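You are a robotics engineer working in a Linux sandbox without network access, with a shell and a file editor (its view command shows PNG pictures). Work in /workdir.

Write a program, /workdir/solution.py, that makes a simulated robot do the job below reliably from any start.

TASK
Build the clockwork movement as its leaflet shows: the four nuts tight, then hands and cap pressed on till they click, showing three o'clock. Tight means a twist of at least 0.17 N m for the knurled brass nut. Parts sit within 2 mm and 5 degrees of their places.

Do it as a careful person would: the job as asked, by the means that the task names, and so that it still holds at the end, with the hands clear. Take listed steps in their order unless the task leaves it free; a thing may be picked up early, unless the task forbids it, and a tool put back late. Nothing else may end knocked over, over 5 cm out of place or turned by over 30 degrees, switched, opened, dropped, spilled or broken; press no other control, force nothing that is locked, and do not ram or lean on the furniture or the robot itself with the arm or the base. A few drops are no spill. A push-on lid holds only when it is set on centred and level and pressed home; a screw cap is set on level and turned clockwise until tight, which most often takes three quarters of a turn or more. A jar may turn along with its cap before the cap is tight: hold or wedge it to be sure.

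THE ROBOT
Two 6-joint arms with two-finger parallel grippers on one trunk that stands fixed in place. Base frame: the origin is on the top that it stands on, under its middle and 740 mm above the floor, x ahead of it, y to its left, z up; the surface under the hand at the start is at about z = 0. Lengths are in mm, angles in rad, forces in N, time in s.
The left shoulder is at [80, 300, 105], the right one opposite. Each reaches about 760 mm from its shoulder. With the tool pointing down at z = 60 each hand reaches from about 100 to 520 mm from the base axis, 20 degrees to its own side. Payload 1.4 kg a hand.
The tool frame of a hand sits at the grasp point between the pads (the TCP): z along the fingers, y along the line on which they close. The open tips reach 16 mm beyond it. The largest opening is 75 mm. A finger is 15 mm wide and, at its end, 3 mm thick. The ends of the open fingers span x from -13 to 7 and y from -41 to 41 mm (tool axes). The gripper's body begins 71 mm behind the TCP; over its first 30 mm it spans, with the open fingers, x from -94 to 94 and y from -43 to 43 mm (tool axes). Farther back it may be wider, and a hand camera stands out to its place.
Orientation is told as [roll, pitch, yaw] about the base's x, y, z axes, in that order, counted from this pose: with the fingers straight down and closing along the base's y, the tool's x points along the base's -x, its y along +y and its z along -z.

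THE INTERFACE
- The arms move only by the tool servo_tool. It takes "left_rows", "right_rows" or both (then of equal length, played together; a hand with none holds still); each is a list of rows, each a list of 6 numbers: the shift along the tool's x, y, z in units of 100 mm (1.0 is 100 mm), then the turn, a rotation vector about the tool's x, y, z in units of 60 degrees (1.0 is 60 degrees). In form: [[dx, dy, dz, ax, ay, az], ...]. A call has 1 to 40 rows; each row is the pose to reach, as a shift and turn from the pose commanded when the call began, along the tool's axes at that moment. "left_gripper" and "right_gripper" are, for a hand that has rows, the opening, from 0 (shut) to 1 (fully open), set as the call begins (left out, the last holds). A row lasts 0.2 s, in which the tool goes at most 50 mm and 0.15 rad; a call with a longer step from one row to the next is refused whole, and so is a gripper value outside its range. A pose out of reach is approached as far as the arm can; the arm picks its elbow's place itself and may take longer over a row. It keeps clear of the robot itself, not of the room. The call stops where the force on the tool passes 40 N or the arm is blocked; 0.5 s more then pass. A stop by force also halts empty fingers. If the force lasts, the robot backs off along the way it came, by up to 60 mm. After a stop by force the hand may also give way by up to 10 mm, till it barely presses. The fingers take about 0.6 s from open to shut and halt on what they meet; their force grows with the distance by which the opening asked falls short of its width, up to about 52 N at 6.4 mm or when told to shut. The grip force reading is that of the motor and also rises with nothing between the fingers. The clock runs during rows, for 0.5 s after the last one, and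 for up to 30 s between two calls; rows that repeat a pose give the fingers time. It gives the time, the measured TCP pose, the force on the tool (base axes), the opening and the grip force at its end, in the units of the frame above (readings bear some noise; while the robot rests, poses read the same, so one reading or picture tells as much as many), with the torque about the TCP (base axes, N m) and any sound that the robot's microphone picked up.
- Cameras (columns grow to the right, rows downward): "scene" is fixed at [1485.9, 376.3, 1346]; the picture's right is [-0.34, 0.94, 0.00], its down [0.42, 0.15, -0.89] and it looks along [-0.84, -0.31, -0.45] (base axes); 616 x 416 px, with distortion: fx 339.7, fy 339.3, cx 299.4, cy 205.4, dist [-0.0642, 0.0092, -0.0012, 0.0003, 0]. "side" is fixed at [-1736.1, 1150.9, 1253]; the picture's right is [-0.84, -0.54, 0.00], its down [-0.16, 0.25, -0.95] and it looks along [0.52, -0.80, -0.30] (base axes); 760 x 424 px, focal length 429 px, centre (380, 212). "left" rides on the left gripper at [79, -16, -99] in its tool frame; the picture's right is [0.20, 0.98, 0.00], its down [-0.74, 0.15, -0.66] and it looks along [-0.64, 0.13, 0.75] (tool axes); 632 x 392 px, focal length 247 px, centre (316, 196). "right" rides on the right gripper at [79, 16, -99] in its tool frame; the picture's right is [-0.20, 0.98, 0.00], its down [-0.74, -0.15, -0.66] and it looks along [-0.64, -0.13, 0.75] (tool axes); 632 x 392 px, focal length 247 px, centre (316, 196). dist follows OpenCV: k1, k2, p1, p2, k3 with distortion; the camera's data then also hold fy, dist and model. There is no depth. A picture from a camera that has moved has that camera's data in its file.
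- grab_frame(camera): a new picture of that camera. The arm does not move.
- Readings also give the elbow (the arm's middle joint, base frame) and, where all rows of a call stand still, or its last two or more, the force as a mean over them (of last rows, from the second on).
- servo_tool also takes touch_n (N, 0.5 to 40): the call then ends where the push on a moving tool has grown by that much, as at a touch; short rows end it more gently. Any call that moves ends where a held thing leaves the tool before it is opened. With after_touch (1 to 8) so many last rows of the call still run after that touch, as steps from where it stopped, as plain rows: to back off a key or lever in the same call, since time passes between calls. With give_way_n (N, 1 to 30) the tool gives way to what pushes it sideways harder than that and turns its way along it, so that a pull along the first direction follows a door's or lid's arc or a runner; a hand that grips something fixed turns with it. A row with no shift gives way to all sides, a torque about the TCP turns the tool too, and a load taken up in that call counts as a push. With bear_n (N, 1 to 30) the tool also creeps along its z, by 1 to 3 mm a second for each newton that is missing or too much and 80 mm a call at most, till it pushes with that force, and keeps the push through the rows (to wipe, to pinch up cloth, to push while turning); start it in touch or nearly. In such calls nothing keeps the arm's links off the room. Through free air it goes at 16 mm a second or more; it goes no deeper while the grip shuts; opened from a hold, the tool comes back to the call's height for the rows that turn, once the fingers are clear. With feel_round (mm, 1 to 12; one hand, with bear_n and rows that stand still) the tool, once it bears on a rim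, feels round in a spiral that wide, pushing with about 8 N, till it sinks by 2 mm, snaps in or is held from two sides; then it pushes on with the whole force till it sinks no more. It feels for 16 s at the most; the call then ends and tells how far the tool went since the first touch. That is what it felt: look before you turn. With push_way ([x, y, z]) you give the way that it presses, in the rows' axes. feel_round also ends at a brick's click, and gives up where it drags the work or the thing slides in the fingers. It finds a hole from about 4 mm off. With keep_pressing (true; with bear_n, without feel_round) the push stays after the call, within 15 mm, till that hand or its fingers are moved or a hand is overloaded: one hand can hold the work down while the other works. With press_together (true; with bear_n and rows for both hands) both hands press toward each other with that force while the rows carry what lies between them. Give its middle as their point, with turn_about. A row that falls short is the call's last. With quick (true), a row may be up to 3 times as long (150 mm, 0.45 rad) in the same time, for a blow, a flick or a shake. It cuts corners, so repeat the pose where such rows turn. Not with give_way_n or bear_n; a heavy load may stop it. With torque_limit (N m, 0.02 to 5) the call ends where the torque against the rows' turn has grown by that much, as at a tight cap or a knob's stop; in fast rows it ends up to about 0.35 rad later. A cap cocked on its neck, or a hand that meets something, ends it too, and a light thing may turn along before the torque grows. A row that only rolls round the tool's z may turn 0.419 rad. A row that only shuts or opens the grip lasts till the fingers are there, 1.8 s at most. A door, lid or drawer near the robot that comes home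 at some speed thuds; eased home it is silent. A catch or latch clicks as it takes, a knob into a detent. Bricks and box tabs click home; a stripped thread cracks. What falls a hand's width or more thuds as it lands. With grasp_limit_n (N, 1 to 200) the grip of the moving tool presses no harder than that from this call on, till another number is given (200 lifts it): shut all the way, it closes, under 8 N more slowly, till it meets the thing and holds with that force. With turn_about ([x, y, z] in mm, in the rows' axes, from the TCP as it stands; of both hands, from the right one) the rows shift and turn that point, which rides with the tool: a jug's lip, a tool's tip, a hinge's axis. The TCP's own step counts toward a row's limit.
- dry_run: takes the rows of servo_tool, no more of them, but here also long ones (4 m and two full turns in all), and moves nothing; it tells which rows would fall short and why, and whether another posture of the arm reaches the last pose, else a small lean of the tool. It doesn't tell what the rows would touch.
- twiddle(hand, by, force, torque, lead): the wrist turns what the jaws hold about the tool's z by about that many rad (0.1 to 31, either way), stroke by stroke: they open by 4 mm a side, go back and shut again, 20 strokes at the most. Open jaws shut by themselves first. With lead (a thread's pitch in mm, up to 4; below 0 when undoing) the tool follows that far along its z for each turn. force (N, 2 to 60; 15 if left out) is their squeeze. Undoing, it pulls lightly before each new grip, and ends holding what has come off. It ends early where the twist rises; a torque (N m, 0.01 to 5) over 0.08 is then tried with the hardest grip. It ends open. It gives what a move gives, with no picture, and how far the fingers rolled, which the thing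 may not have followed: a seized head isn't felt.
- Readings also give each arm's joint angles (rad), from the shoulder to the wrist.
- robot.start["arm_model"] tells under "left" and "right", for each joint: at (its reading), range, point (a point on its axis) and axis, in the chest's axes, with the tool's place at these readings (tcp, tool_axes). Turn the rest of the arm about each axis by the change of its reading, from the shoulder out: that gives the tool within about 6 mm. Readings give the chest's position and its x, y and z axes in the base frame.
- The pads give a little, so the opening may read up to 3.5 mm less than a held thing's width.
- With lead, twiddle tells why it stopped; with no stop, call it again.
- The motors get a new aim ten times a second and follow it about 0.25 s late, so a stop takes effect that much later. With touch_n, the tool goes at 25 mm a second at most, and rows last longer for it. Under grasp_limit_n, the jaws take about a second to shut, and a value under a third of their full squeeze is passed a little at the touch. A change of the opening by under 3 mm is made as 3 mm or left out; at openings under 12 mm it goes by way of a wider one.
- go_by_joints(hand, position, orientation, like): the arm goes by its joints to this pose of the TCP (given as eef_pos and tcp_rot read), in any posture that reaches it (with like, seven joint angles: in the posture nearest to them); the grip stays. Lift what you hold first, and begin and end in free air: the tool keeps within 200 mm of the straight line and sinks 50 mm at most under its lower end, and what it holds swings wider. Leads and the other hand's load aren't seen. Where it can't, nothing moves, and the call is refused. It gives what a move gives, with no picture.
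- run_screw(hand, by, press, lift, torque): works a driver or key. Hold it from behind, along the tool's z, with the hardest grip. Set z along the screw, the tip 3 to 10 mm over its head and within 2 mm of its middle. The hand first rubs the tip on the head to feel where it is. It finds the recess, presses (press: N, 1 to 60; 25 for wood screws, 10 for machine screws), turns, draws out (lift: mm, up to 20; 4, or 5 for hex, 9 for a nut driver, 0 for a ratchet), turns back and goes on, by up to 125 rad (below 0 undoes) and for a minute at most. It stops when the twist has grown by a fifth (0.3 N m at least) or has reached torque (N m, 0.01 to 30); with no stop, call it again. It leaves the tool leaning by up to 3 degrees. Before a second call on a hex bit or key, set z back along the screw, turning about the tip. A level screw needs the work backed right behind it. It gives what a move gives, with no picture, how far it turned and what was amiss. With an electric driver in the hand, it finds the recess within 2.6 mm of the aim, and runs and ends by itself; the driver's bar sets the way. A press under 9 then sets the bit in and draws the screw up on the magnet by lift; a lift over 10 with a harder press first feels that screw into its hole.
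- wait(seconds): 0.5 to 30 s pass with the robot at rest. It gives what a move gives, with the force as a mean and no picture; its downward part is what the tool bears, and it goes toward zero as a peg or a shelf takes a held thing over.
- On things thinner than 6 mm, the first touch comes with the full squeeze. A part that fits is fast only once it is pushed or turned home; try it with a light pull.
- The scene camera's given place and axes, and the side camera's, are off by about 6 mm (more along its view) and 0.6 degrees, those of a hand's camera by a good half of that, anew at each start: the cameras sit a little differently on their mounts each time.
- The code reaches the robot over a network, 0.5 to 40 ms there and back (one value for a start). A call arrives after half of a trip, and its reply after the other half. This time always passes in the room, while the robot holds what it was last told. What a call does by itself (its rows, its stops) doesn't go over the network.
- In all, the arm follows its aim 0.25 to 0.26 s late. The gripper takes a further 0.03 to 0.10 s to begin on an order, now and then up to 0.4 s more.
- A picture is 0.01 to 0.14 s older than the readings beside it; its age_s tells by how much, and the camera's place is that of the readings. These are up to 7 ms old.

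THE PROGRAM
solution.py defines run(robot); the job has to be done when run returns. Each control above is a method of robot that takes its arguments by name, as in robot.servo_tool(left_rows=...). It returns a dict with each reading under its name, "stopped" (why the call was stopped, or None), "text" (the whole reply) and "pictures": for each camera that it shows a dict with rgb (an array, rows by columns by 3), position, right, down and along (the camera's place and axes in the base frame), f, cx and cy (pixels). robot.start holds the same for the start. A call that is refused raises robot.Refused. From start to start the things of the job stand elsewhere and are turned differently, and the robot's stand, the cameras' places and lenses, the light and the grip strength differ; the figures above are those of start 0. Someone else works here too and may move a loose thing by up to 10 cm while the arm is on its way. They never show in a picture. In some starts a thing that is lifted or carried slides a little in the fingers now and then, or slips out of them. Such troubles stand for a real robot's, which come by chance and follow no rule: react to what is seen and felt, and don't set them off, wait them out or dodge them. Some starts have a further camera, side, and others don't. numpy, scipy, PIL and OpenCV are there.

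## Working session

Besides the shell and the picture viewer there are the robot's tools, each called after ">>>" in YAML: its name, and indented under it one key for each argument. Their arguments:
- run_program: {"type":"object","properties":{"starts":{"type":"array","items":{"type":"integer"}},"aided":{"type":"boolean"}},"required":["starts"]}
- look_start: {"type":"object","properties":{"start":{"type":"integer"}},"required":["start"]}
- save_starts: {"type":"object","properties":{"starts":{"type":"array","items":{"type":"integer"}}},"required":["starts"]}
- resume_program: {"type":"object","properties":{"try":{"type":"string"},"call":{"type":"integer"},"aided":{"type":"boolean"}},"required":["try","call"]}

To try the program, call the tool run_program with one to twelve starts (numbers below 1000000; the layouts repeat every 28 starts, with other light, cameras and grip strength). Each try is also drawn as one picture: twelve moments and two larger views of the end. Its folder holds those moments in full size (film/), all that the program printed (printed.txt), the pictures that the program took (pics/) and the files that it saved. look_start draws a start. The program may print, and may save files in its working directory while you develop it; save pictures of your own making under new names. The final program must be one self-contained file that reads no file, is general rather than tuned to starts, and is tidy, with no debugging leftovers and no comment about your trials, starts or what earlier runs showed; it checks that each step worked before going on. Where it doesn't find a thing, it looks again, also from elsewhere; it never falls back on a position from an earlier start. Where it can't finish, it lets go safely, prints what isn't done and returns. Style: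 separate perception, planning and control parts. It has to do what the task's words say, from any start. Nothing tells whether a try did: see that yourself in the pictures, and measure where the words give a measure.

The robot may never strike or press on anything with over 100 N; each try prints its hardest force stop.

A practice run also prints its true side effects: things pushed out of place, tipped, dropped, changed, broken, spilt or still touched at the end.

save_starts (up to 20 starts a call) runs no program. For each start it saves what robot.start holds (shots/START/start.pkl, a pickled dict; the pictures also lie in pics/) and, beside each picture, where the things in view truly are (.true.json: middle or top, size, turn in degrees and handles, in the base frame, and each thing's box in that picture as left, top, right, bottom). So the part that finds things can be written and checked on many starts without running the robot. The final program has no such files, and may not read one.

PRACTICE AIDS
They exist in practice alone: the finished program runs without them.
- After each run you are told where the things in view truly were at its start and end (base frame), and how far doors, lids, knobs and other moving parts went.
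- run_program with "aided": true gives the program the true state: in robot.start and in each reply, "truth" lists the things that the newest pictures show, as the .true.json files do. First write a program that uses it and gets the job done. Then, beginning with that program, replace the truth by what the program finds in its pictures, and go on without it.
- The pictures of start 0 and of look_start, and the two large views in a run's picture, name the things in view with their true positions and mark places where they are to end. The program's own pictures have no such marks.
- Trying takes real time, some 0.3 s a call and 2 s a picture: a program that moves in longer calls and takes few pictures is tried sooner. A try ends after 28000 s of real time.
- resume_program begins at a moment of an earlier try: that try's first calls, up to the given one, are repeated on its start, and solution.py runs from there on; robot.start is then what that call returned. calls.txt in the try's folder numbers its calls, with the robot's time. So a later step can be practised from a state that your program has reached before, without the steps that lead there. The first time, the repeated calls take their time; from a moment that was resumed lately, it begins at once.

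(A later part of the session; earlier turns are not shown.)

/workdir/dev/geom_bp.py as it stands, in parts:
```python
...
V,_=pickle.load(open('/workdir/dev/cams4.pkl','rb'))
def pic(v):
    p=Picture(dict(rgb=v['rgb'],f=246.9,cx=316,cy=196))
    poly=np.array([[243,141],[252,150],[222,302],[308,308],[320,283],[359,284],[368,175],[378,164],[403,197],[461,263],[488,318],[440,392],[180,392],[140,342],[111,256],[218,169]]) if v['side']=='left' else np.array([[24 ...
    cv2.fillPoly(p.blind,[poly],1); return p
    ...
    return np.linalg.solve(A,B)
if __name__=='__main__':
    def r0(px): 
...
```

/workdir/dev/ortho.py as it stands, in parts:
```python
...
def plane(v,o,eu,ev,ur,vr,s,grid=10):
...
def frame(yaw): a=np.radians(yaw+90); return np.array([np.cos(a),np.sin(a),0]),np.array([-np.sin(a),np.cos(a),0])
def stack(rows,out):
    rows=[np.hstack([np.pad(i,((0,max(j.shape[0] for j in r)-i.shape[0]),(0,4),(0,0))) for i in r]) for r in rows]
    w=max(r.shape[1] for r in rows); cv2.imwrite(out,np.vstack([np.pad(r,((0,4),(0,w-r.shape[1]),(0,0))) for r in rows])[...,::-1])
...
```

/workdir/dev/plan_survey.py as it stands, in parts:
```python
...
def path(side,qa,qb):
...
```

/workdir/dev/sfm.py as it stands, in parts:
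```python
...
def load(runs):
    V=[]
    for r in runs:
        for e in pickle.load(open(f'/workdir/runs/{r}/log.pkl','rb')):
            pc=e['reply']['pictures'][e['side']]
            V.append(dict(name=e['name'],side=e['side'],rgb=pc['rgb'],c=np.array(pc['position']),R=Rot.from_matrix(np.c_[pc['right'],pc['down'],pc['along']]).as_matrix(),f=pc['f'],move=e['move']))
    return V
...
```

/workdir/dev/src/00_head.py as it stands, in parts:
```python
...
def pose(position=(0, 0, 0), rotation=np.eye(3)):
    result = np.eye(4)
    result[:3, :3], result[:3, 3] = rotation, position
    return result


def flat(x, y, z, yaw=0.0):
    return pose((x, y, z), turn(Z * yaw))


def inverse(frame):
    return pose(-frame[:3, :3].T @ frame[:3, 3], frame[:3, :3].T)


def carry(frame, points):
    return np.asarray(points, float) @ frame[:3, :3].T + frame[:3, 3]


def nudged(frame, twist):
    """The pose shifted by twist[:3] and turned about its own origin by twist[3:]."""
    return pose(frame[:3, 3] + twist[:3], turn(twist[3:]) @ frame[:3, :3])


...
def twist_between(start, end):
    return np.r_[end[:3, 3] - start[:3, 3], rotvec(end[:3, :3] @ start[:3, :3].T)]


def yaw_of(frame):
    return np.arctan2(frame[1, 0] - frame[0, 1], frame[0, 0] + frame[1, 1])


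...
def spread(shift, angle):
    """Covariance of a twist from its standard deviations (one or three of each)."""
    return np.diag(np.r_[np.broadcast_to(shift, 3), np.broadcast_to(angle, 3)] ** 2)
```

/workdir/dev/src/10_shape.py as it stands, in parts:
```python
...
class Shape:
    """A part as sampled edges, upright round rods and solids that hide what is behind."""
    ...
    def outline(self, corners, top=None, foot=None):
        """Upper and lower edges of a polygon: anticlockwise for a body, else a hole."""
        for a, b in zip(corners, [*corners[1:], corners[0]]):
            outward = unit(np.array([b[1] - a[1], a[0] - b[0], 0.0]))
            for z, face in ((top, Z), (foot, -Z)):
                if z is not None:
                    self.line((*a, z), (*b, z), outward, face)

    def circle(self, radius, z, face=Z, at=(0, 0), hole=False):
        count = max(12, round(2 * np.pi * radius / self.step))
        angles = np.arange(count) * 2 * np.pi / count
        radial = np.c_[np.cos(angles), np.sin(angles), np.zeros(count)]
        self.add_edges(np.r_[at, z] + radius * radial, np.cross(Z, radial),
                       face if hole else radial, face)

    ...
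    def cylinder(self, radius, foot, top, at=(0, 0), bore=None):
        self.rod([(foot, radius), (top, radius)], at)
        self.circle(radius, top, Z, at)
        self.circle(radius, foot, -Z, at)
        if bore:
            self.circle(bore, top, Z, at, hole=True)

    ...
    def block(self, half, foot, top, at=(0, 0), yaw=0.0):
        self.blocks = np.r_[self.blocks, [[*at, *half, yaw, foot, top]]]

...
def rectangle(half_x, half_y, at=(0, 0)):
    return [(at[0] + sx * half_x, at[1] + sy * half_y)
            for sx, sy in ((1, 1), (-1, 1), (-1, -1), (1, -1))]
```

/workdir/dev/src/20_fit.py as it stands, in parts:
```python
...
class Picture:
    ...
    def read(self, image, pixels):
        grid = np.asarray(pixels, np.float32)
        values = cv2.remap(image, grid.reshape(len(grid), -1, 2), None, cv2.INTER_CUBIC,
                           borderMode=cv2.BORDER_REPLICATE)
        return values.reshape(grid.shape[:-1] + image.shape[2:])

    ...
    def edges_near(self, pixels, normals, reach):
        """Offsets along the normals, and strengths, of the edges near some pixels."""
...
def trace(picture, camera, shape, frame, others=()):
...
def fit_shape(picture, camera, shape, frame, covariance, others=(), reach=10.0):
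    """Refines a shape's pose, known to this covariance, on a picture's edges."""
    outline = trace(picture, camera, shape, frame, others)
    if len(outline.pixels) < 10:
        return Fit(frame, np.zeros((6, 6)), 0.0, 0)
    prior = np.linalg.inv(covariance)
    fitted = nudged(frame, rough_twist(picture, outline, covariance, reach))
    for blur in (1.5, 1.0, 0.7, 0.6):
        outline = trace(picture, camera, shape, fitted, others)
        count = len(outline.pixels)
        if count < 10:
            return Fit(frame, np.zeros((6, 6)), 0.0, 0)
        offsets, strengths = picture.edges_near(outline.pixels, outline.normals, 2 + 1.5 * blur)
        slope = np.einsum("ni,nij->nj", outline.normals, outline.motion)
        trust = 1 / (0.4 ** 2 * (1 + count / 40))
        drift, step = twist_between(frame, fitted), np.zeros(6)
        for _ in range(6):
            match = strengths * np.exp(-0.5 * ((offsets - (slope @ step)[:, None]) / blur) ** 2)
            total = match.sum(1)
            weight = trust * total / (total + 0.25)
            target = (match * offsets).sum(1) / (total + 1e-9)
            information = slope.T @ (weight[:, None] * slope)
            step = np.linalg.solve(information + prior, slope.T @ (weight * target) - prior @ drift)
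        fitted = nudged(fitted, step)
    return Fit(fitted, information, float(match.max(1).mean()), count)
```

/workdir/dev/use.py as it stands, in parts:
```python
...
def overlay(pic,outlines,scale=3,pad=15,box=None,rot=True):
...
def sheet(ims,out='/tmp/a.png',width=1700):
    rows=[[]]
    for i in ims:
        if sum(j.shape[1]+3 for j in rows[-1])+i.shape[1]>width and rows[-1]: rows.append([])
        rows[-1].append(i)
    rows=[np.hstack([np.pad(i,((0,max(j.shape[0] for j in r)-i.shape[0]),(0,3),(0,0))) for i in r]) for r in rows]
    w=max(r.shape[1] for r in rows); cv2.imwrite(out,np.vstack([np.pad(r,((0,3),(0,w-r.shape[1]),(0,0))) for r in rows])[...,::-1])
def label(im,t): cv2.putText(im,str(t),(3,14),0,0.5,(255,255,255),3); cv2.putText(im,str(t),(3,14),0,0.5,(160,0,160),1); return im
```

```bash
cd /workdir; cat > dev/parfit.py <<'EOF'
exec(open('/workdir/dev/geom_bp.py').read().split("if __name__")[0])
def parfit(make,P,views,frame,cov,free=None,iters=6,sig=2.0,fix_frame=False,others=(),verbose=True,reach=6):
    """views: list of (picture,camera). Returns params, per-view frames."""
    names=list(free or P); P=dict(P); P0=dict(P); frames=[frame.copy() for _ in views]; base=frame.copy(); prior=np.linalg.inv(cov)
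    for it in range(iters):
        S=make(P); Ss=[make({**P,n:P[n]+1e-5}) for n in names]; n=len(names)
        A=np.zeros((n+6,n+6)); b=np.zeros(n+6); sup=[]; blur=1.3 if it<iters//2 else 0.7
        for k,(pc,cam) in enumerate(views):
            f=fit_shape(pc,cam,S,base,cov,others,reach); frames[k]=f.frame; sup.append(round(f.support,2))
            if f.count<10: continue
            o=trace(pc,cam,S,f.frame,others); off,st=pc.edges_near(o.pixels,o.normals,4)
            m=st*np.exp(-0.5*(off/blur)**2); tot=m.sum(1); w=tot/(tot+0.25)/0.4**2/(1+len(tot)/100); t=(m*off).sum(1)/(tot+1e-9)
            Jp=np.zeros((len(t),n+6))
            for j,s2 in enumerate(Ss):
                o2=trace(pc,cam,s2,f.frame,others)
                if len(o2.pixels)==len(o.pixels): Jp[:,j]=((o2.pixels-o.pixels)*o.normals).sum(1)/1e-5
            Jv=np.einsum('ni,nij->nj',o.normals,o.motion); drift=twist_between(base,f.frame)
            H=Jv.T@(w[:,None]*Jv)+prior; C=Jv.T@(w[:,None]*Jp); C[:,n:]-=prior; g=Jv.T@(w*t)-prior@drift
            App=Jp.T@(w[:,None]*Jp); App[n:,n:]+=prior; bp=Jp.T@(w*t); bp[n:]+=prior@drift
            A+=App-C.T@np.linalg.solve(H,C); b+=bp-C.T@np.linalg.solve(H,g)
        reg=np.r_[np.full(n,1/sig**2),[1e6]*6 if fix_frame is True else ([1e-3,1e-3,1e6,1e8,1e8,1] if fix_frame is False else fix_frame)]
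        d=np.linalg.solve(A+np.diag(reg),b-reg*np.r_[[P[k]-P0[k] for k in names],np.zeros(6)]*0.2)
        for j,k in enumerate(names): P[k]+=d[j]
        base=nudged(base,d[n:])
    sd=np.sqrt(np.diag(np.linalg.inv(A+np.diag(reg))))
    if verbose:
        print(' '.join(f'{k}={P[k]:.2f}({s:.2f})' for k,s in zip(names,sd))); print('frame',base[:3,3],np.degrees(yaw_of(base)).round(2),'support',sup)
    return P,frames,base
def W(ids): return [(pic(V[i]),pose(V[i]['Cw'],V[i]['Rw'])) for i in ids]
EOF
cat > dev/g1.py <<'EOF'
exec(open('/workdir/dev/parfit.py').read())
def make(p):
    s=Shape(4.0)
    s.outline(rectangle(108,78),None,p['bz0']); s.outline(rectangle(p['bx'],p['by']),p['bz'],None); s.block((108,78),0,p['bz']-1)
    s.outline(rectangle(p['px'],p['py']),p['pz']); s.block((p['px'],p['py']),10,p['pz'])
    s.step=2.5
    for at,h in (((p['gx'],p['gy']),p['ph']),((0,0),p['ch']),((p['sx'],p['sy']),p['ph']),((p['ex'],p['ey']),p['ph']),((p['ax'],p['ay']),p['ph'])):
        s.rod([(p['pz']+1,p['pr']),(h-4,p['pr']),(h-1,p['tr'])],at); s.circle(0.8,h-0.2,Z,at)
    for at in rectangle(p['qx'],p['qy']):
        s.rod([(p['pz'],p['r0']),(p['z1'],p['r1']),(p['z2'],p['r2']),(p['z3'],p['r3']),(p['sh'],p['r4'])],at)
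        s.circle(p['r0'],p['pz'],-Z,at); s.circle(p['r4'],p['sh'],Z,at); s.cylinder(p['sr'],p['sh'],p['st'],at)
    return s
P=dict(bz0=1,bx=107,by=77,bz=18,px=96,py=66,pz=21,gx=-49,gy=0,sx=27.5,sy=27.5,ex=48,ey=0,ax=82,ay=0,ph=73,ch=118,pr=2.3,tr=1.5,qx=80,qy=53,r0=8,z1=35,r1=5.5,z2=49,r2=7.5,z3=63,r3=5.5,sh=77,r4=8,sr=3,st=95)
ids=[0,1,2,3,4,5,7,8,9,10,16,17,18,63,64,62,6,29,31,33]
views=W(ids)
P,fr,base=parfit(make,P,views,flat(306.5,114.8,-1,np.radians(2.3)),spread(1.0,0.005),iters=8,fix_frame=[1e-3,1e-3,1e-1,1,1,1])
S=make(P)
sheet([label(overlay(views[k][0],[trace(*views[k],S,fr[k])],3),ids[k]) for k in (0,5,15,8)])
pickle.dump(base,open('/tmp/base.pkl','wb'))
EOF
time python3 dev/g1.py
```

```text
bz0=0.55(0.66) bx=107.41(0.13) by=76.81(0.09) bz=17.47(0.63) px=96.32(0.12) py=65.22(0.08) pz=21.29(0.63) gx=-48.95(0.08) gy=0.02(0.07) sx=27.82(0.07) sy=27.33(0.07) ex=48.18(0.08) ey=-0.01(0.07) ax=82.26(0.11) ay=-0.02(0.06) ph=74.20(0.63) ch=117.83(0.64) pr=2.41(0.02) tr=1.83(0.11) qx=80.24(0.09) qy=52.13(0.07) r0=7.77(0.06) z1=39.60(0.82) r1=4.10(0.16) z2=48.28(0.73) r2=6.94(0.10) z3=60.86(0.83) r3=4.19(0.15) sh=76.72(0.63) r4=8.02(0.04) sr=2.61(0.03) st=93.39(0.63)
frame [305.9  114.56   0.05] 2.4 support [0.77, 0.69, 0.59, 0.61, 0.69, 0.73, 0.61, 0.7, 0.57, 0.62, 0.73, 0.6, 0.65, 0.62, 0.72, 0.72, 0.73, 0.67, 0.8, 0.75]
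real	0m22.273s
user	0m32.621s
sys	0m1.105s
```

View /tmp/a.png

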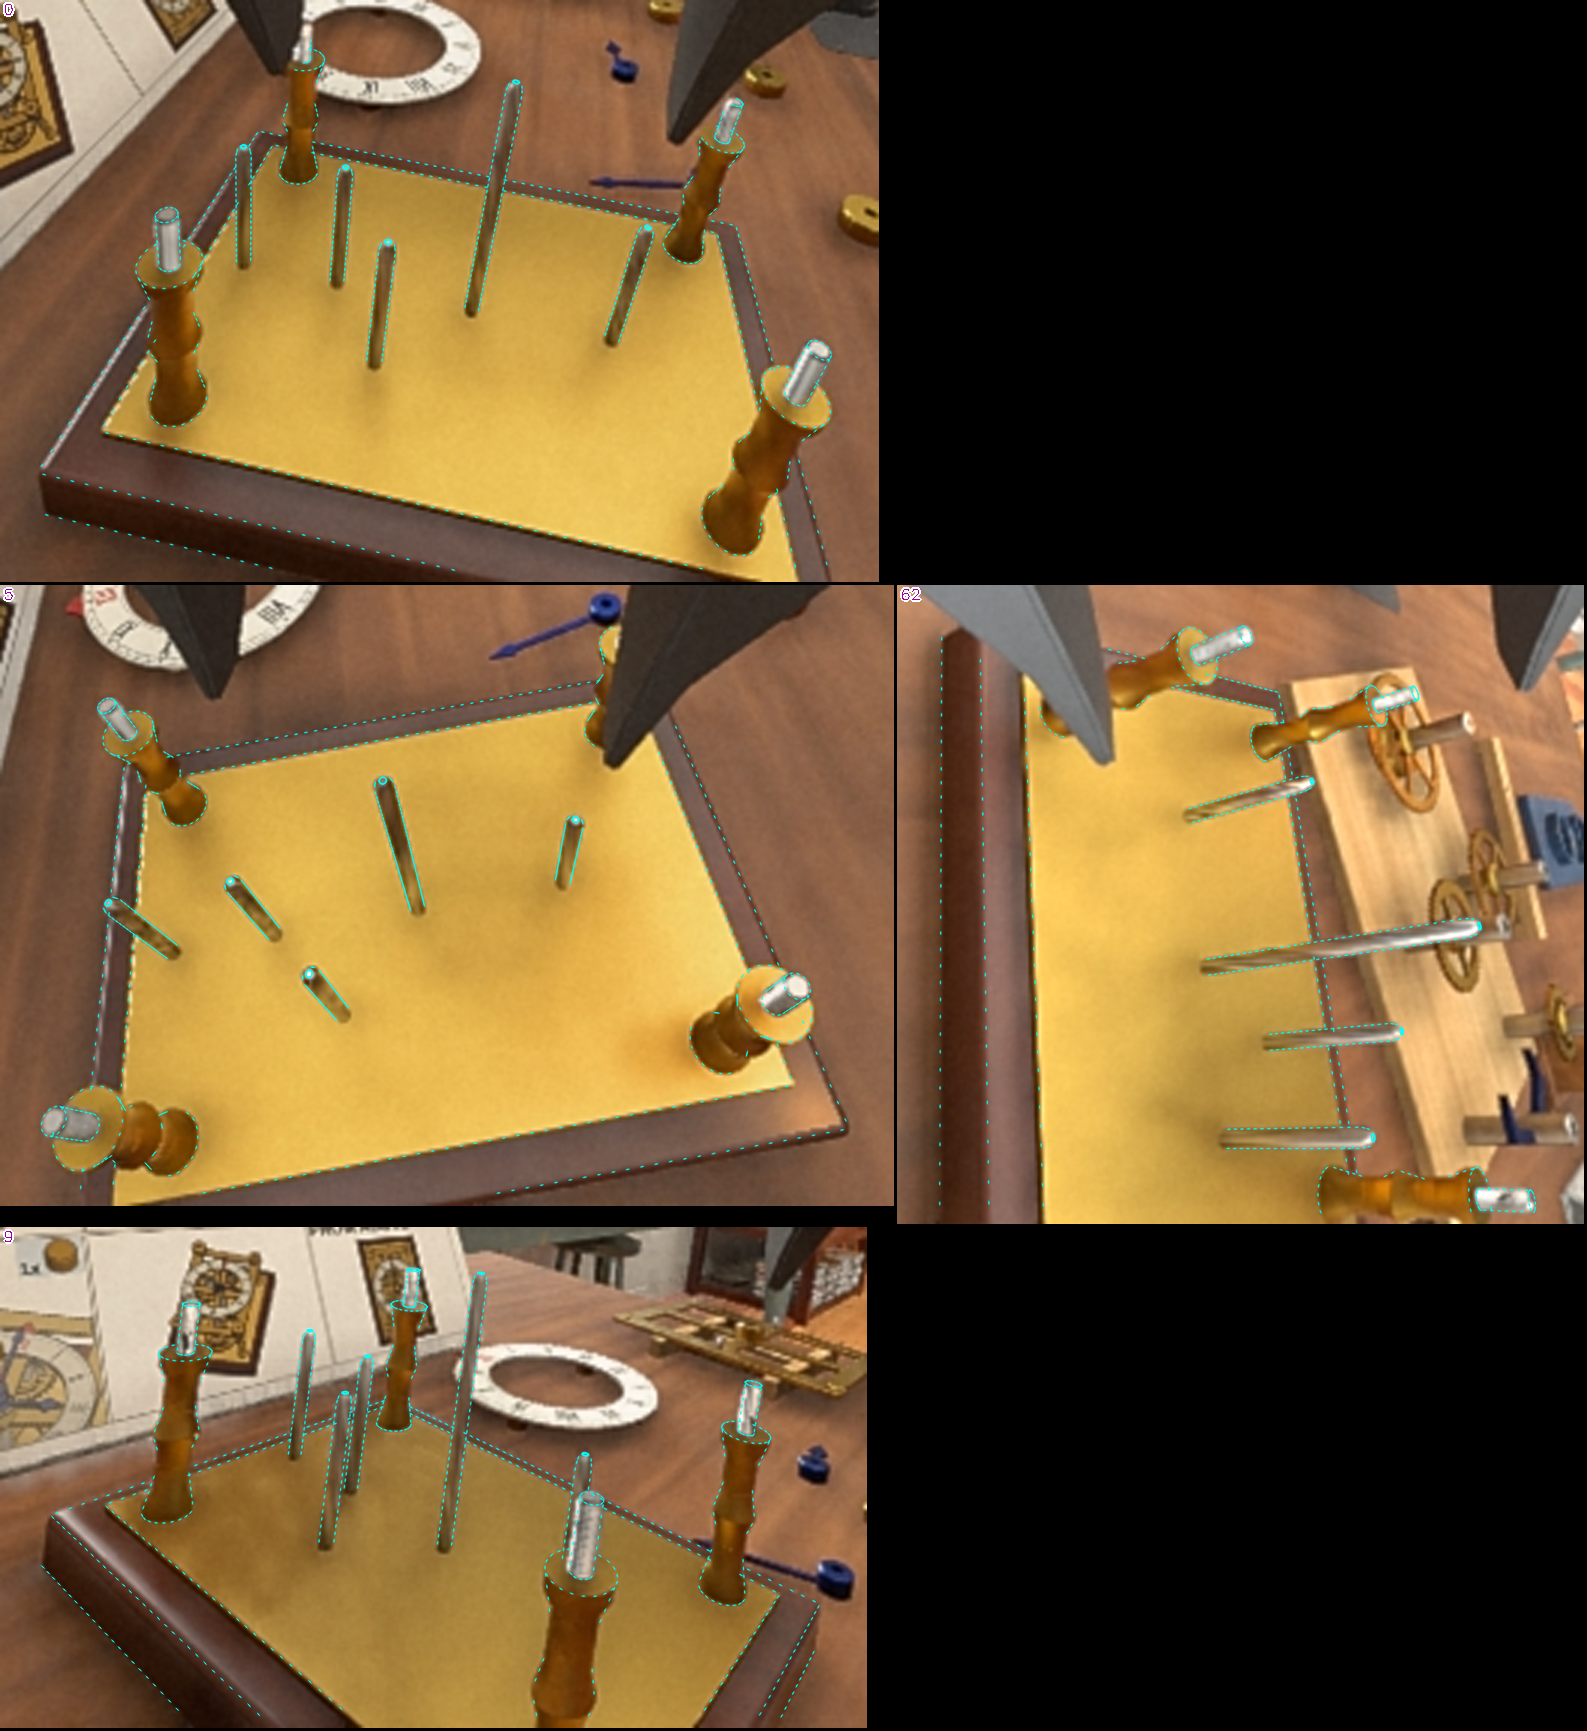

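```bash
cd /workdir; cat > dev/fixframe.py <<'EOF'
exec(open('/workdir/dev/use.py').read())
V,x=pickle.load(open('/workdir/dev/cams4.pkl','rb')); base=pickle.load(open('/tmp/base.pkl','rb'))
T=flat(307,107,0,np.radians(1.0)); G=T@inverse(base)
for v in V:
    c=carry(G,v['Cw']); v['Cw']=T[:3,3]+(c-T[:3,3])/1.003; v['Rw']=G[:3,:3]@v['Rw']
pickle.dump((V,x),open('/workdir/dev/cams4.pkl','wb'))
EOF
cp dev/cams4.pkl dev/cams4_raw.pkl; python3 dev/fixframe.py; cat > /tmp/o.py <<'EOF'
import sys; sys.path.insert(0,'/workdir/dev')
from ortho import *
ex,ey=frame(-76); ez=np.array([0,0,1.])
def side(v,o,ur,vr,s):
    d=v['Cw']-np.array(o); d[2]=0; d/=np.linalg.norm(d); return plane(v,o,np.cross(ez,d),ez,ur,vr,s)
stack([[plane(V[11],[210,303,33],ex,ey,(-45,45),(-45,45),5),plane(V[13],[293,372,38],ex,ey,(-35,35),(-35,35),5),plane(V[16],[316,281,42],ex,ey,(-30,30),(-30,30),5),plane(V[20],[377,391,46],ex,ey,(-24,24),(-24,24),5),plane(V[23],[405,306,46],ex,ey,(-36,14),(-32,32),5)],
 [side(V[19],[210,303,0],(-45,45),(0,75),4.5),side(V[17],[293,372,0],(-35,35),(0,75),4.5),side(V[18],[316,281,0],(-30,30),(0,75),4.5),side(V[21],[377,391,0],(-25,25),(0,75),4.5),side(V[25],[405,306,0],(-35,35),(0,75),4.5)]],'/tmp/a.png')
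EOF
python3 /tmp/o.py
```

```text
(no output)
```

View /tmp/a.png

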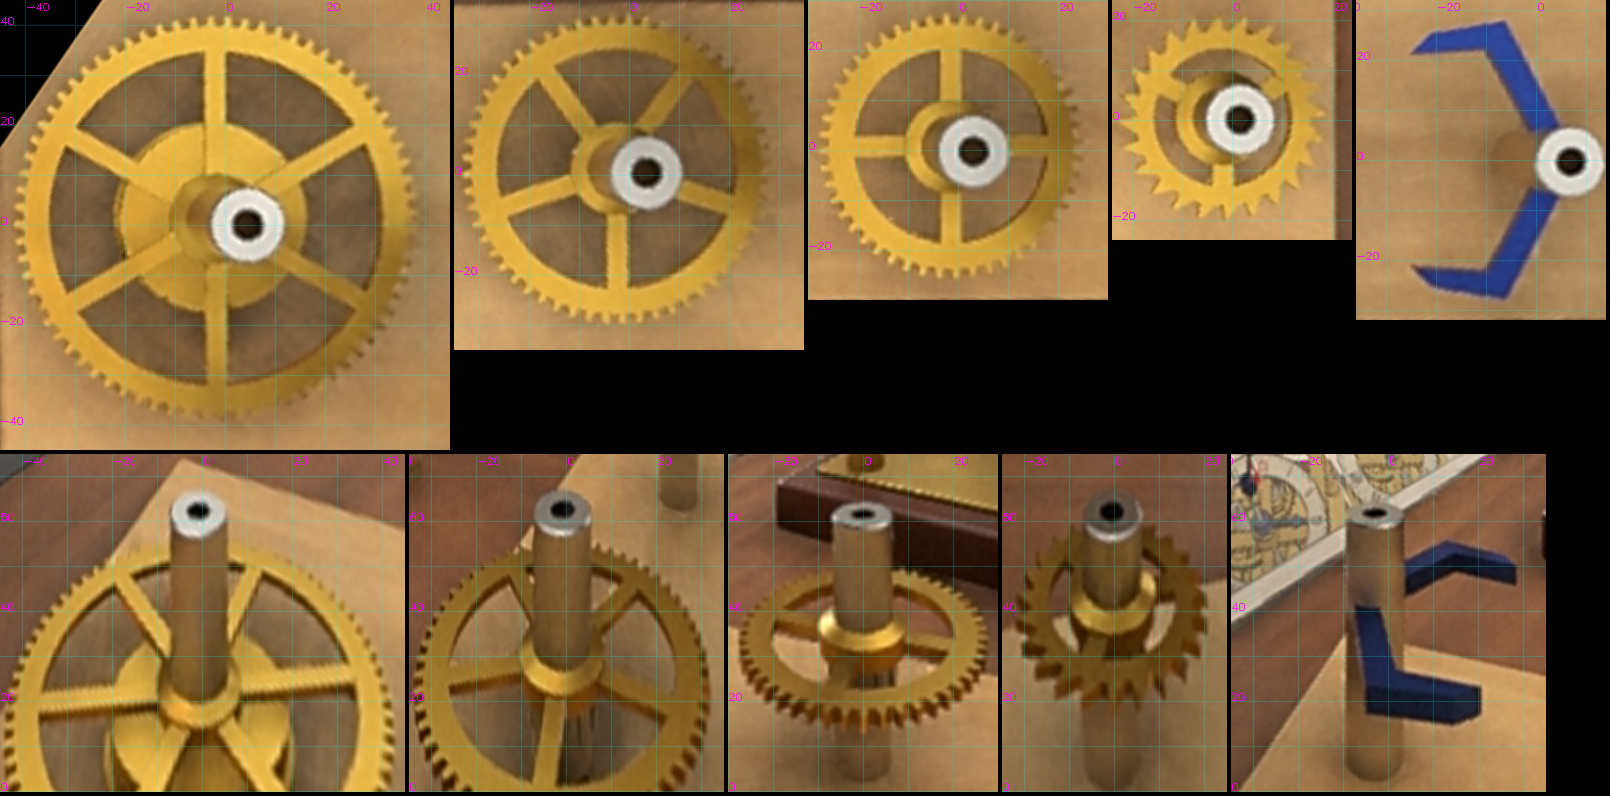

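```bash
cd /workdir; ls; ls dev src runs; cat src/00_head.py src/10_shape.py src/20_fit.py
```

```text
dev
pics
runs
shots
solution.py
start0
dev:
armerr.py
cams4.pkl
cams4.py
cams4_raw.pkl
fixframe.py
g1.py
geom_bp.py
kin.py
leaf.py
leaflet.png
lib0.py
lib1.py
mont.py
ortho.py
parfit.py
plan_survey.py
sfm.py
sfm4.pkl
showlog.py
src
use.py

runs:
003_start4
004_start4
005_start4
006_start4ls: cannot access 'src': No such file or directory
cat: src/00_head.py: No such file or directory
cat: src/10_shape.py: No such file or directory
cat: src/20_fit.py: No such file or directory
```

```bash
cd /workdir/dev; cat lib1.py use.py parfit.py g1.py ortho.py geom_bp.py
```

```text
import numpy as np, pickle, time
from scipy.spatial.transform import Rotation as Rot
R0 = np.diag([-1.0, 1.0, -1.0])
def rpy(r=0,p=0,y=0): return Rot.from_euler('xyz',[r,p,y]).as_matrix() @ R0
def to_rpy(R): return Rot.from_matrix(R @ R0.T).as_euler('xyz')
def rotm(w):
    a=np.linalg.norm(w)
    if a<1e-12: return np.eye(3)
    k=w/a; K=np.array([[0,-k[2],k[1]],[k[2],0,-k[0]],[-k[1],k[0],0]])
    return np.eye(3)+np.sin(a)*K+(1-np.cos(a))*K@K
def rotv(R): return Rot.from_matrix(R).as_rotvec()
class Kin:
    def __init__(s,start,side):
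        m=start['arm_model'][side]; idx=[0,1,3,4,5,6]; s.idx=idx
        s.q0=np.array(m['at'])[idx]; s.rng=np.array(m['range'])[idx]
        c=np.array(start['chest position'])
        s.pt=np.array(m['point'])[idx]+c; s.ax=np.array(m['axis'])[idx]; s.ax/=np.linalg.norm(s.ax,axis=1)[:,None]
        s.tcp=np.array(m['tcp'])+c; s.R=Rot.from_matrix(np.array(m['tool_axes']).T).as_matrix()
    def fk(s,q,full=False):
        R=np.eye(3); t=np.zeros(3); P=[];A=[]
        for i in range(6):
            P.append(R@s.pt[i]+t); A.append(R@s.ax[i])
            Ri=rotm(s.ax[i]*(q[i]-s.q0[i])); t=R@(s.pt[i]-Ri@s.pt[i])+t; R=R@Ri
        p=R@s.tcp+t; R=R@s.R
        if full: return p,R,np.array(P),np.array(A)
        return p,R
    def ik(s,p,R,q=None):
        q=s.q0.copy() if q is None else np.array(q,float)
        for it in range(40):
            p1,R1,P,A=s.fk(q,True)
            e=np.r_[(p-p1)/300,rotv(R@R1.T)]
            if np.linalg.norm(e)<1e-5: break
            J=np.r_[np.cross(A,p1-P).T/300,A.T]
            d=np.linalg.solve(J.T@J+1e-4*np.eye(6),J.T@e)
            q+=d*min(1,0.4/np.abs(d).max())
        margin=np.minimum(q-s.rng[:,0],s.rng[:,1]-q)
        return q,(margin.min() if np.linalg.norm(e)<1e-3 else -9)
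LOG=[]
class Arm:
    def __init__(s, robot, side):
        s.robot, s.side = robot, side; s.kin=Kin(robot.start,side)
        s.take(robot.start); s.cp, s.cR = s.p.copy(), s.R.copy()
    def take(s, r):
        s.r=r
        s.p=np.array(r[s.side+'_eef_pos']); s.R=rpy(*r[s.side+'_tcp_rot']); s.q=np.array(r[s.side+'_joint angles'])[s.kin.idx]
    def rows(s,poses):
        return [list(np.r_[s.cR.T@(p-s.cp)/100,rotv(s.cR.T@R)/(np.pi/3)]) for p,R in poses]
    def play(s,poses,quiet=False,**kw):
        for i in range(0,len(poses),40):
            ps=poses[i:i+40]
            r=s.robot.servo_tool(**{s.side+'_rows':s.rows(ps)},**kw)
            s.take(r); s.cp,s.cR=ps[-1]
            short=[v for k,v in r.items() if 'out of reach' in k]
            if not quiet: print(s.side,'cmd',np.round(s.cp,1),np.round(to_rpy(s.cR),3),'err',np.round(s.p-s.cp,1),np.round(rotv(s.R@s.cR.T),3),r['stopped'],r[s.side+'_contact_force'],s.q,short)
            if short or r['stopped']: s.cp,s.cR=s.p.copy(),s.R.copy(); break
        return r
    def go(s, p, R, step=35., astep=0.12, hold=1, **kw):
        p=np.array(p,float); w=rotv(s.cR.T@R)
        n=int(max(1,np.ceil(np.linalg.norm(p-s.cp)/step),np.ceil(np.linalg.norm(w)/astep)))
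        poses=[(s.cp+(p-s.cp)*k/n,s.cR@rotm(w*k/n)) for k in range(1,n+1)]
        return s.play(poses+[poses[-1]]*hold,**kw)
    def goq(s,q,**kw):
        q0=s.kin.ik(s.cp,s.cR,s.q)[0]; n=1
        while True:
            poses=[s.kin.fk(q0+(q-q0)*k/n) for k in range(n+1)]
            if all(np.linalg.norm(a[0]-b[0])<40 and np.linalg.norm(rotv(a[1].T@b[1]))<0.13 for a,b in zip(poses,poses[1:])): break
            n+=1
        return s.play(poses[1:]+[poses[-1]]*2,**kw)
    def sync(s,p,R):
        r=s.robot.go_by_joints(hand=s.side,position=list(map(float,p)),orientation=list(map(float,to_rpy(R))),like=list(s.r[s.side+'_joint angles']))
        s.take(r); s.cp,s.cR=np.array(p,float),R
        print(s.side,'sync err',np.round(s.p-s.cp,1),np.round(rotv(s.R@s.cR.T),3),r['time_s'])
    def snap(s,name=''):
        r=s.robot.grab_frame(camera=s.side)
        LOG.append(dict(name=name,side=s.side,move=s.r,reply=r,cp=s.cp,cR=s.cR))
        return r
def save(): pickle.dump(LOG,open('log.pkl','wb'))
import glob,pickle,sys,json
for _f in sorted(glob.glob('/workdir/dev/src/*.py')): exec(compile(open(_f).read(),_f,'exec'),globals())
np.set_printoptions(precision=2,suppress=True,linewidth=200)
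def overlay(pic,outlines,scale=3,pad=15,box=None,rot=True):
    px=np.concatenate([o.pixels for o in outlines]) if outlines else np.zeros((0,2))
    if box is None:
        if len(px)==0: box=(0,0,632,392)
        else: box=(max(0,int(px[:,0].min())-pad),max(0,int(px[:,1].min())-pad),min(632,int(px[:,0].max())+pad),min(392,int(px[:,1].max())+pad))
    x0,y0,x1,y1=box
    if scale>20: scale=scale/max(x1-x0,y1-y0)
    im=cv2.resize(pic.rgb[y0:y1,x0:x1],None,fx=scale,fy=scale,interpolation=cv2.INTER_CUBIC)
    for k,o in enumerate(outlines):
        for p,n in zip(o.pixels,o.normals):
            c=(p-[x0,y0]+0.5)*scale-0.5; t=np.array([-n[1],n[0]])*1.5
            cv2.line(im,tuple(np.rint((c-t)*8).astype(int).tolist()),tuple(np.rint((c+t)*8).astype(int).tolist()),[(0,255,255),(255,0,255),(0,255,0),(255,0,0)][k%4],1,cv2.LINE_AA,3)
    return im[::-1,::-1].copy() if rot else im
def sheet(ims,out='/tmp/a.png',width=1700):
    rows=[[]]
    for i in ims:
        if sum(j.shape[1]+3 for j in rows[-1])+i.shape[1]>width and rows[-1]: rows.append([])
        rows[-1].append(i)
    rows=[np.hstack([np.pad(i,((0,max(j.shape[0] for j in r)-i.shape[0]),(0,3),(0,0))) for i in r]) for r in rows]
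    w=max(r.shape[1] for r in rows); cv2.imwrite(out,np.vstack([np.pad(r,((0,3),(0,w-r.shape[1]),(0,0))) for r in rows])[...,::-1])
def label(im,t): cv2.putText(im,str(t),(3,14),0,0.5,(255,255,255),3); cv2.putText(im,str(t),(3,14),0,0.5,(160,0,160),1); return im
exec(open('/workdir/dev/geom_bp.py').read().split("if __name__")[0])
def parfit(make,P,views,frame,cov,free=None,iters=6,sig=2.0,fix_frame=False,others=(),verbose=True,reach=6):
    """views: list of (picture,camera). Returns params, per-view frames."""
    names=list(free or P); P=dict(P); P0=dict(P); frames=[frame.copy() for _ in views]; base=frame.copy(); prior=np.linalg.inv(cov)
    for it in range(iters):
        S=make(P); Ss=[make({**P,n:P[n]+1e-5}) for n in names]; n=len(names)
        A=np.zeros((n+6,n+6)); b=np.zeros(n+6); sup=[]; blur=1.3 if it<iters//2 else 0.7
        for k,(pc,cam) in enumerate(views):
            f=fit_shape(pc,cam,S,base,cov,others,reach); frames[k]=f.frame; sup.append(round(f.support,2))
            if f.count<10: continue
            o=trace(pc,cam,S,f.frame,others); off,st=pc.edges_near(o.pixels,o.normals,4)
            m=st*np.exp(-0.5*(off/blur)**2); tot=m.sum(1); w=tot/(tot+0.25)/0.4**2/(1+len(tot)/100); t=(m*off).sum(1)/(tot+1e-9)
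            Jp=np.zeros((len(t),n+6))
            for j,s2 in enumerate(Ss):
                o2=trace(pc,cam,s2,f.frame,others)
                if len(o2.pixels)==len(o.pixels): Jp[:,j]=((o2.pixels-o.pixels)*o.normals).sum(1)/1e-5
            Jv=np.einsum('ni,nij->nj',o.normals,o.motion); drift=twist_between(base,f.frame)
            H=Jv.T@(w[:,None]*Jv)+prior; C=Jv.T@(w[:,None]*Jp); C[:,n:]-=prior; g=Jv.T@(w*t)-prior@drift
            App=Jp.T@(w[:,None]*Jp); App[n:,n:]+=prior; bp=Jp.T@(w*t); bp[n:]+=prior@drift
            A+=App-C.T@np.linalg.solve(H,C); b+=bp-C.T@np.linalg.solve(H,g)
        reg=np.r_[np.full(n,1/sig**2),[1e6]*6 if fix_frame is True else ([1e-3,1e-3,1e6,1e8,1e8,1] if fix_frame is False else fix_frame)]
        d=np.linalg.solve(A+np.diag(reg),b-reg*np.r_[[P[k]-P0[k] for k in names],np.zeros(6)]*0.2)
        for j,k in enumerate(names): P[k]+=d[j]
        base=nudged(base,d[n:])
    sd=np.sqrt(np.diag(np.linalg.inv(A+np.diag(reg))))
    if verbose:
        print(' '.join(f'{k}={P[k]:.2f}({s:.2f})' for k,s in zip(names,sd))); print('frame',base[:3,3],np.degrees(yaw_of(base)).round(2),'support',sup)
    return P,frames,base
def W(ids): return [(pic(V[i]),pose(V[i]['Cw'],V[i]['Rw'])) for i in ids]
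exec(open('/workdir/dev/parfit.py').read())
def make(p):
    s=Shape(4.0)
    s.outline(rectangle(108,78),None,p['bz0']); s.outline(rectangle(p['bx'],p['by']),p['bz'],None); s.block((108,78),0,p['bz']-1)
    s.outline(rectangle(p['px'],p['py']),p['pz']); s.block((p['px'],p['py']),10,p['pz'])
    s.step=2.5
    for at,h in (((p['gx'],p['gy']),p['ph']),((0,0),p['ch']),((p['sx'],p['sy']),p['ph']),((p['ex'],p['ey']),p['ph']),((p['ax'],p['ay']),p['ph'])):
        s.rod([(p['pz']+1,p['pr']),(h-4,p['pr']),(h-1,p['tr'])],at); s.circle(0.8,h-0.2,Z,at)
    for at in rectangle(p['qx'],p['qy']):
        s.rod([(p['pz'],p['r0']),(p['z1'],p['r1']),(p['z2'],p['r2']),(p['z3'],p['r3']),(p['sh'],p['r4'])],at)
        s.circle(p['r0'],p['pz'],-Z,at); s.circle(p['r4'],p['sh'],Z,at); s.cylinder(p['sr'],p['sh'],p['st'],at)
    return s
P=dict(bz0=1,bx=107,by=77,bz=18,px=96,py=66,pz=21,gx=-49,gy=0,sx=27.5,sy=27.5,ex=48,ey=0,ax=82,ay=0,ph=73,ch=118,pr=2.3,tr=1.5,qx=80,qy=53,r0=8,z1=35,r1=5.5,z2=49,r2=7.5,z3=63,r3=5.5,sh=77,r4=8,sr=3,st=95)
ids=[0,1,2,3,4,5,7,8,9,10,16,17,18,63,64,62,6,29,31,33]
views=W(ids)
P,fr,base=parfit(make,P,views,flat(306.5,114.8,-1,np.radians(2.3)),spread(1.0,0.005),iters=8,fix_frame=[1e-3,1e-3,1e-1,1,1,1])
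S=make(P)
sheet([label(overlay(views[k][0],[trace(*views[k],S,fr[k])],3),ids[k]) for k in (0,5,15,8)])
pickle.dump(base,open('/tmp/base.pkl','wb'))
import pickle,numpy as np,cv2,sys
sys.path.insert(0,'/workdir/dev')
from lib1 import *
V,_=pickle.load(open('/workdir/dev/cams4.pkl','rb'))
def plane(v,o,eu,ev,ur,vr,s,grid=10):
    gu,gv=np.meshgrid(np.arange(ur[0],ur[1],1/s),np.arange(vr[1],vr[0],-1/s)); G=np.array(o)+gu[...,None]*np.array(eu)+gv[...,None]*np.array(ev)
    Y=(G-v['Cw'])@v['Rw']; x=(Y[...,0]/Y[...,2]*246.9+315.5).astype(np.float32); y=(Y[...,1]/Y[...,2]*246.9+195.5).astype(np.float32)
    im=cv2.remap(v['rgb'],x,y,cv2.INTER_CUBIC); ov=im.copy()
    for u in range(-300,300,grid):
        X=int((u-ur[0])*s); Yy=int((vr[1]-u)*s)
        cv2.line(ov,(X,0),(X,9999),(0,255,255),1); cv2.line(ov,(0,Yy),(9999,Yy),(0,255,255),1)
        if u%(2*grid)==0: cv2.putText(im,str(u),(X+1,10),0,0.35,(255,0,255)); cv2.putText(im,str(u),(0,Yy-1),0,0.35,(255,0,255))
    return cv2.addWeighted(im,0.8,ov,0.2,0)
def frame(yaw): a=np.radians(yaw+90); return np.array([np.cos(a),np.sin(a),0]),np.array([-np.sin(a),np.cos(a),0])
def stack(rows,out):
    rows=[np.hstack([np.pad(i,((0,max(j.shape[0] for j in r)-i.shape[0]),(0,4),(0,0))) for i in r]) for r in rows]
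    w=max(r.shape[1] for r in rows); cv2.imwrite(out,np.vstack([np.pad(r,((0,4),(0,w-r.shape[1]),(0,0))) for r in rows])[...,::-1])
if __name__=='__main__':
    ex,ey=frame(-89); ez=[0,0,1]
    stack([[plane(V[5],[307,107,24],ex,ey,(-115,115),(-85,85),3.6),plane(V[64],[307,107,24],ex,ey,(-115,115),(-85,85),3.6)],
           [plane(V[0],[307,107,0],ex,ez,(-115,115),(0,130),3.6),plane(V[62],np.array([307,107,0])-ey*50,ex,ez,(-115,115),(0,130),3.6)]],'/tmp/a.png')
exec(open('/workdir/dev/use.py').read())
V,_=pickle.load(open('/workdir/dev/cams4.pkl','rb'))
def pic(v):
    p=Picture(dict(rgb=v['rgb'],f=246.9,cx=316,cy=196))
    poly=np.array([[243,141],[252,150],[222,302],[308,308],[320,283],[359,284],[368,175],[378,164],[403,197],[461,263],[488,318],[440,392],[180,392],[140,342],[111,256],[218,169]]) if v['side']=='left' else np.array([[243,173],[255,190],[264,311],[300,311],[318,340],[411,332],[376,160],[382,148],[412,181],[513,259],[529,284],[495,392],[160,392],[116,348],[150,283],[218,207]])
    cv2.fillPoly(p.blind,[poly],1); return p
# click triangulation from rectified views
def rp(v,z,px,x0,s=3.6):
    a=np.radians(1); ex,ey=np.array([np.cos(a),np.sin(a),0]),np.array([-np.sin(a),np.cos(a),0])
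    return np.array([307,107,z])+ex*((px[0]-x0)/s-115)+ey*(85-px[1]/s)
def tri(obs):
    A=np.zeros((3,3));B=np.zeros(3)
    for v,p in obs: d=unit(p-v['Cw']); M=np.eye(3)-np.outer(d,d); A+=M; B+=M@v['Cw']
    return np.linalg.solve(A,B)
if __name__=='__main__':
    def r0(px): 
        a=np.radians(1); return np.array([307,107,0])+np.array([np.cos(a),np.sin(a),0])*(px[0]/3.6-115)+Z*(130-(px[1]-616)/3.6)
    for n,a,b,c in [('great tip',(202,354),(1022,146),(231,838)),('great foot',(239,278),(1069,289),(229,1035)),('centre tip',(437,441),None,(415,683)),('centre foot',(411,273),(1243,287),(412,1043)),('small tip',(544,222),(1374,13),(532,952)),('small foot',(507,175),(1340,187),None),('esc tip',(638,341),(1467,138),(595,850)),('esc foot',(582,269),(1413,284),(594,1049)),('anch tip',(790,338),(1623,133),(723,855)),('anch foot',(701,266),(1534,281),(724,1055)),('plate NL',(62,53),(894,57),None),('plate FL',(747,37),(1577,47),None),('plate NR',None,(905,524),(153,822)),('stud NR',None,(836,335),(189,648)),('shoulder NR',None,(878,381),(186,697))]:
        obs=[]
        if a: obs.append((V[5],rp(V[5],24,a,0)))
        if b: obs.append((V[64],rp(V[64],24,b,832)))
        if c: obs.append((V[0],r0(c)))
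        print(n,tri(obs))
```

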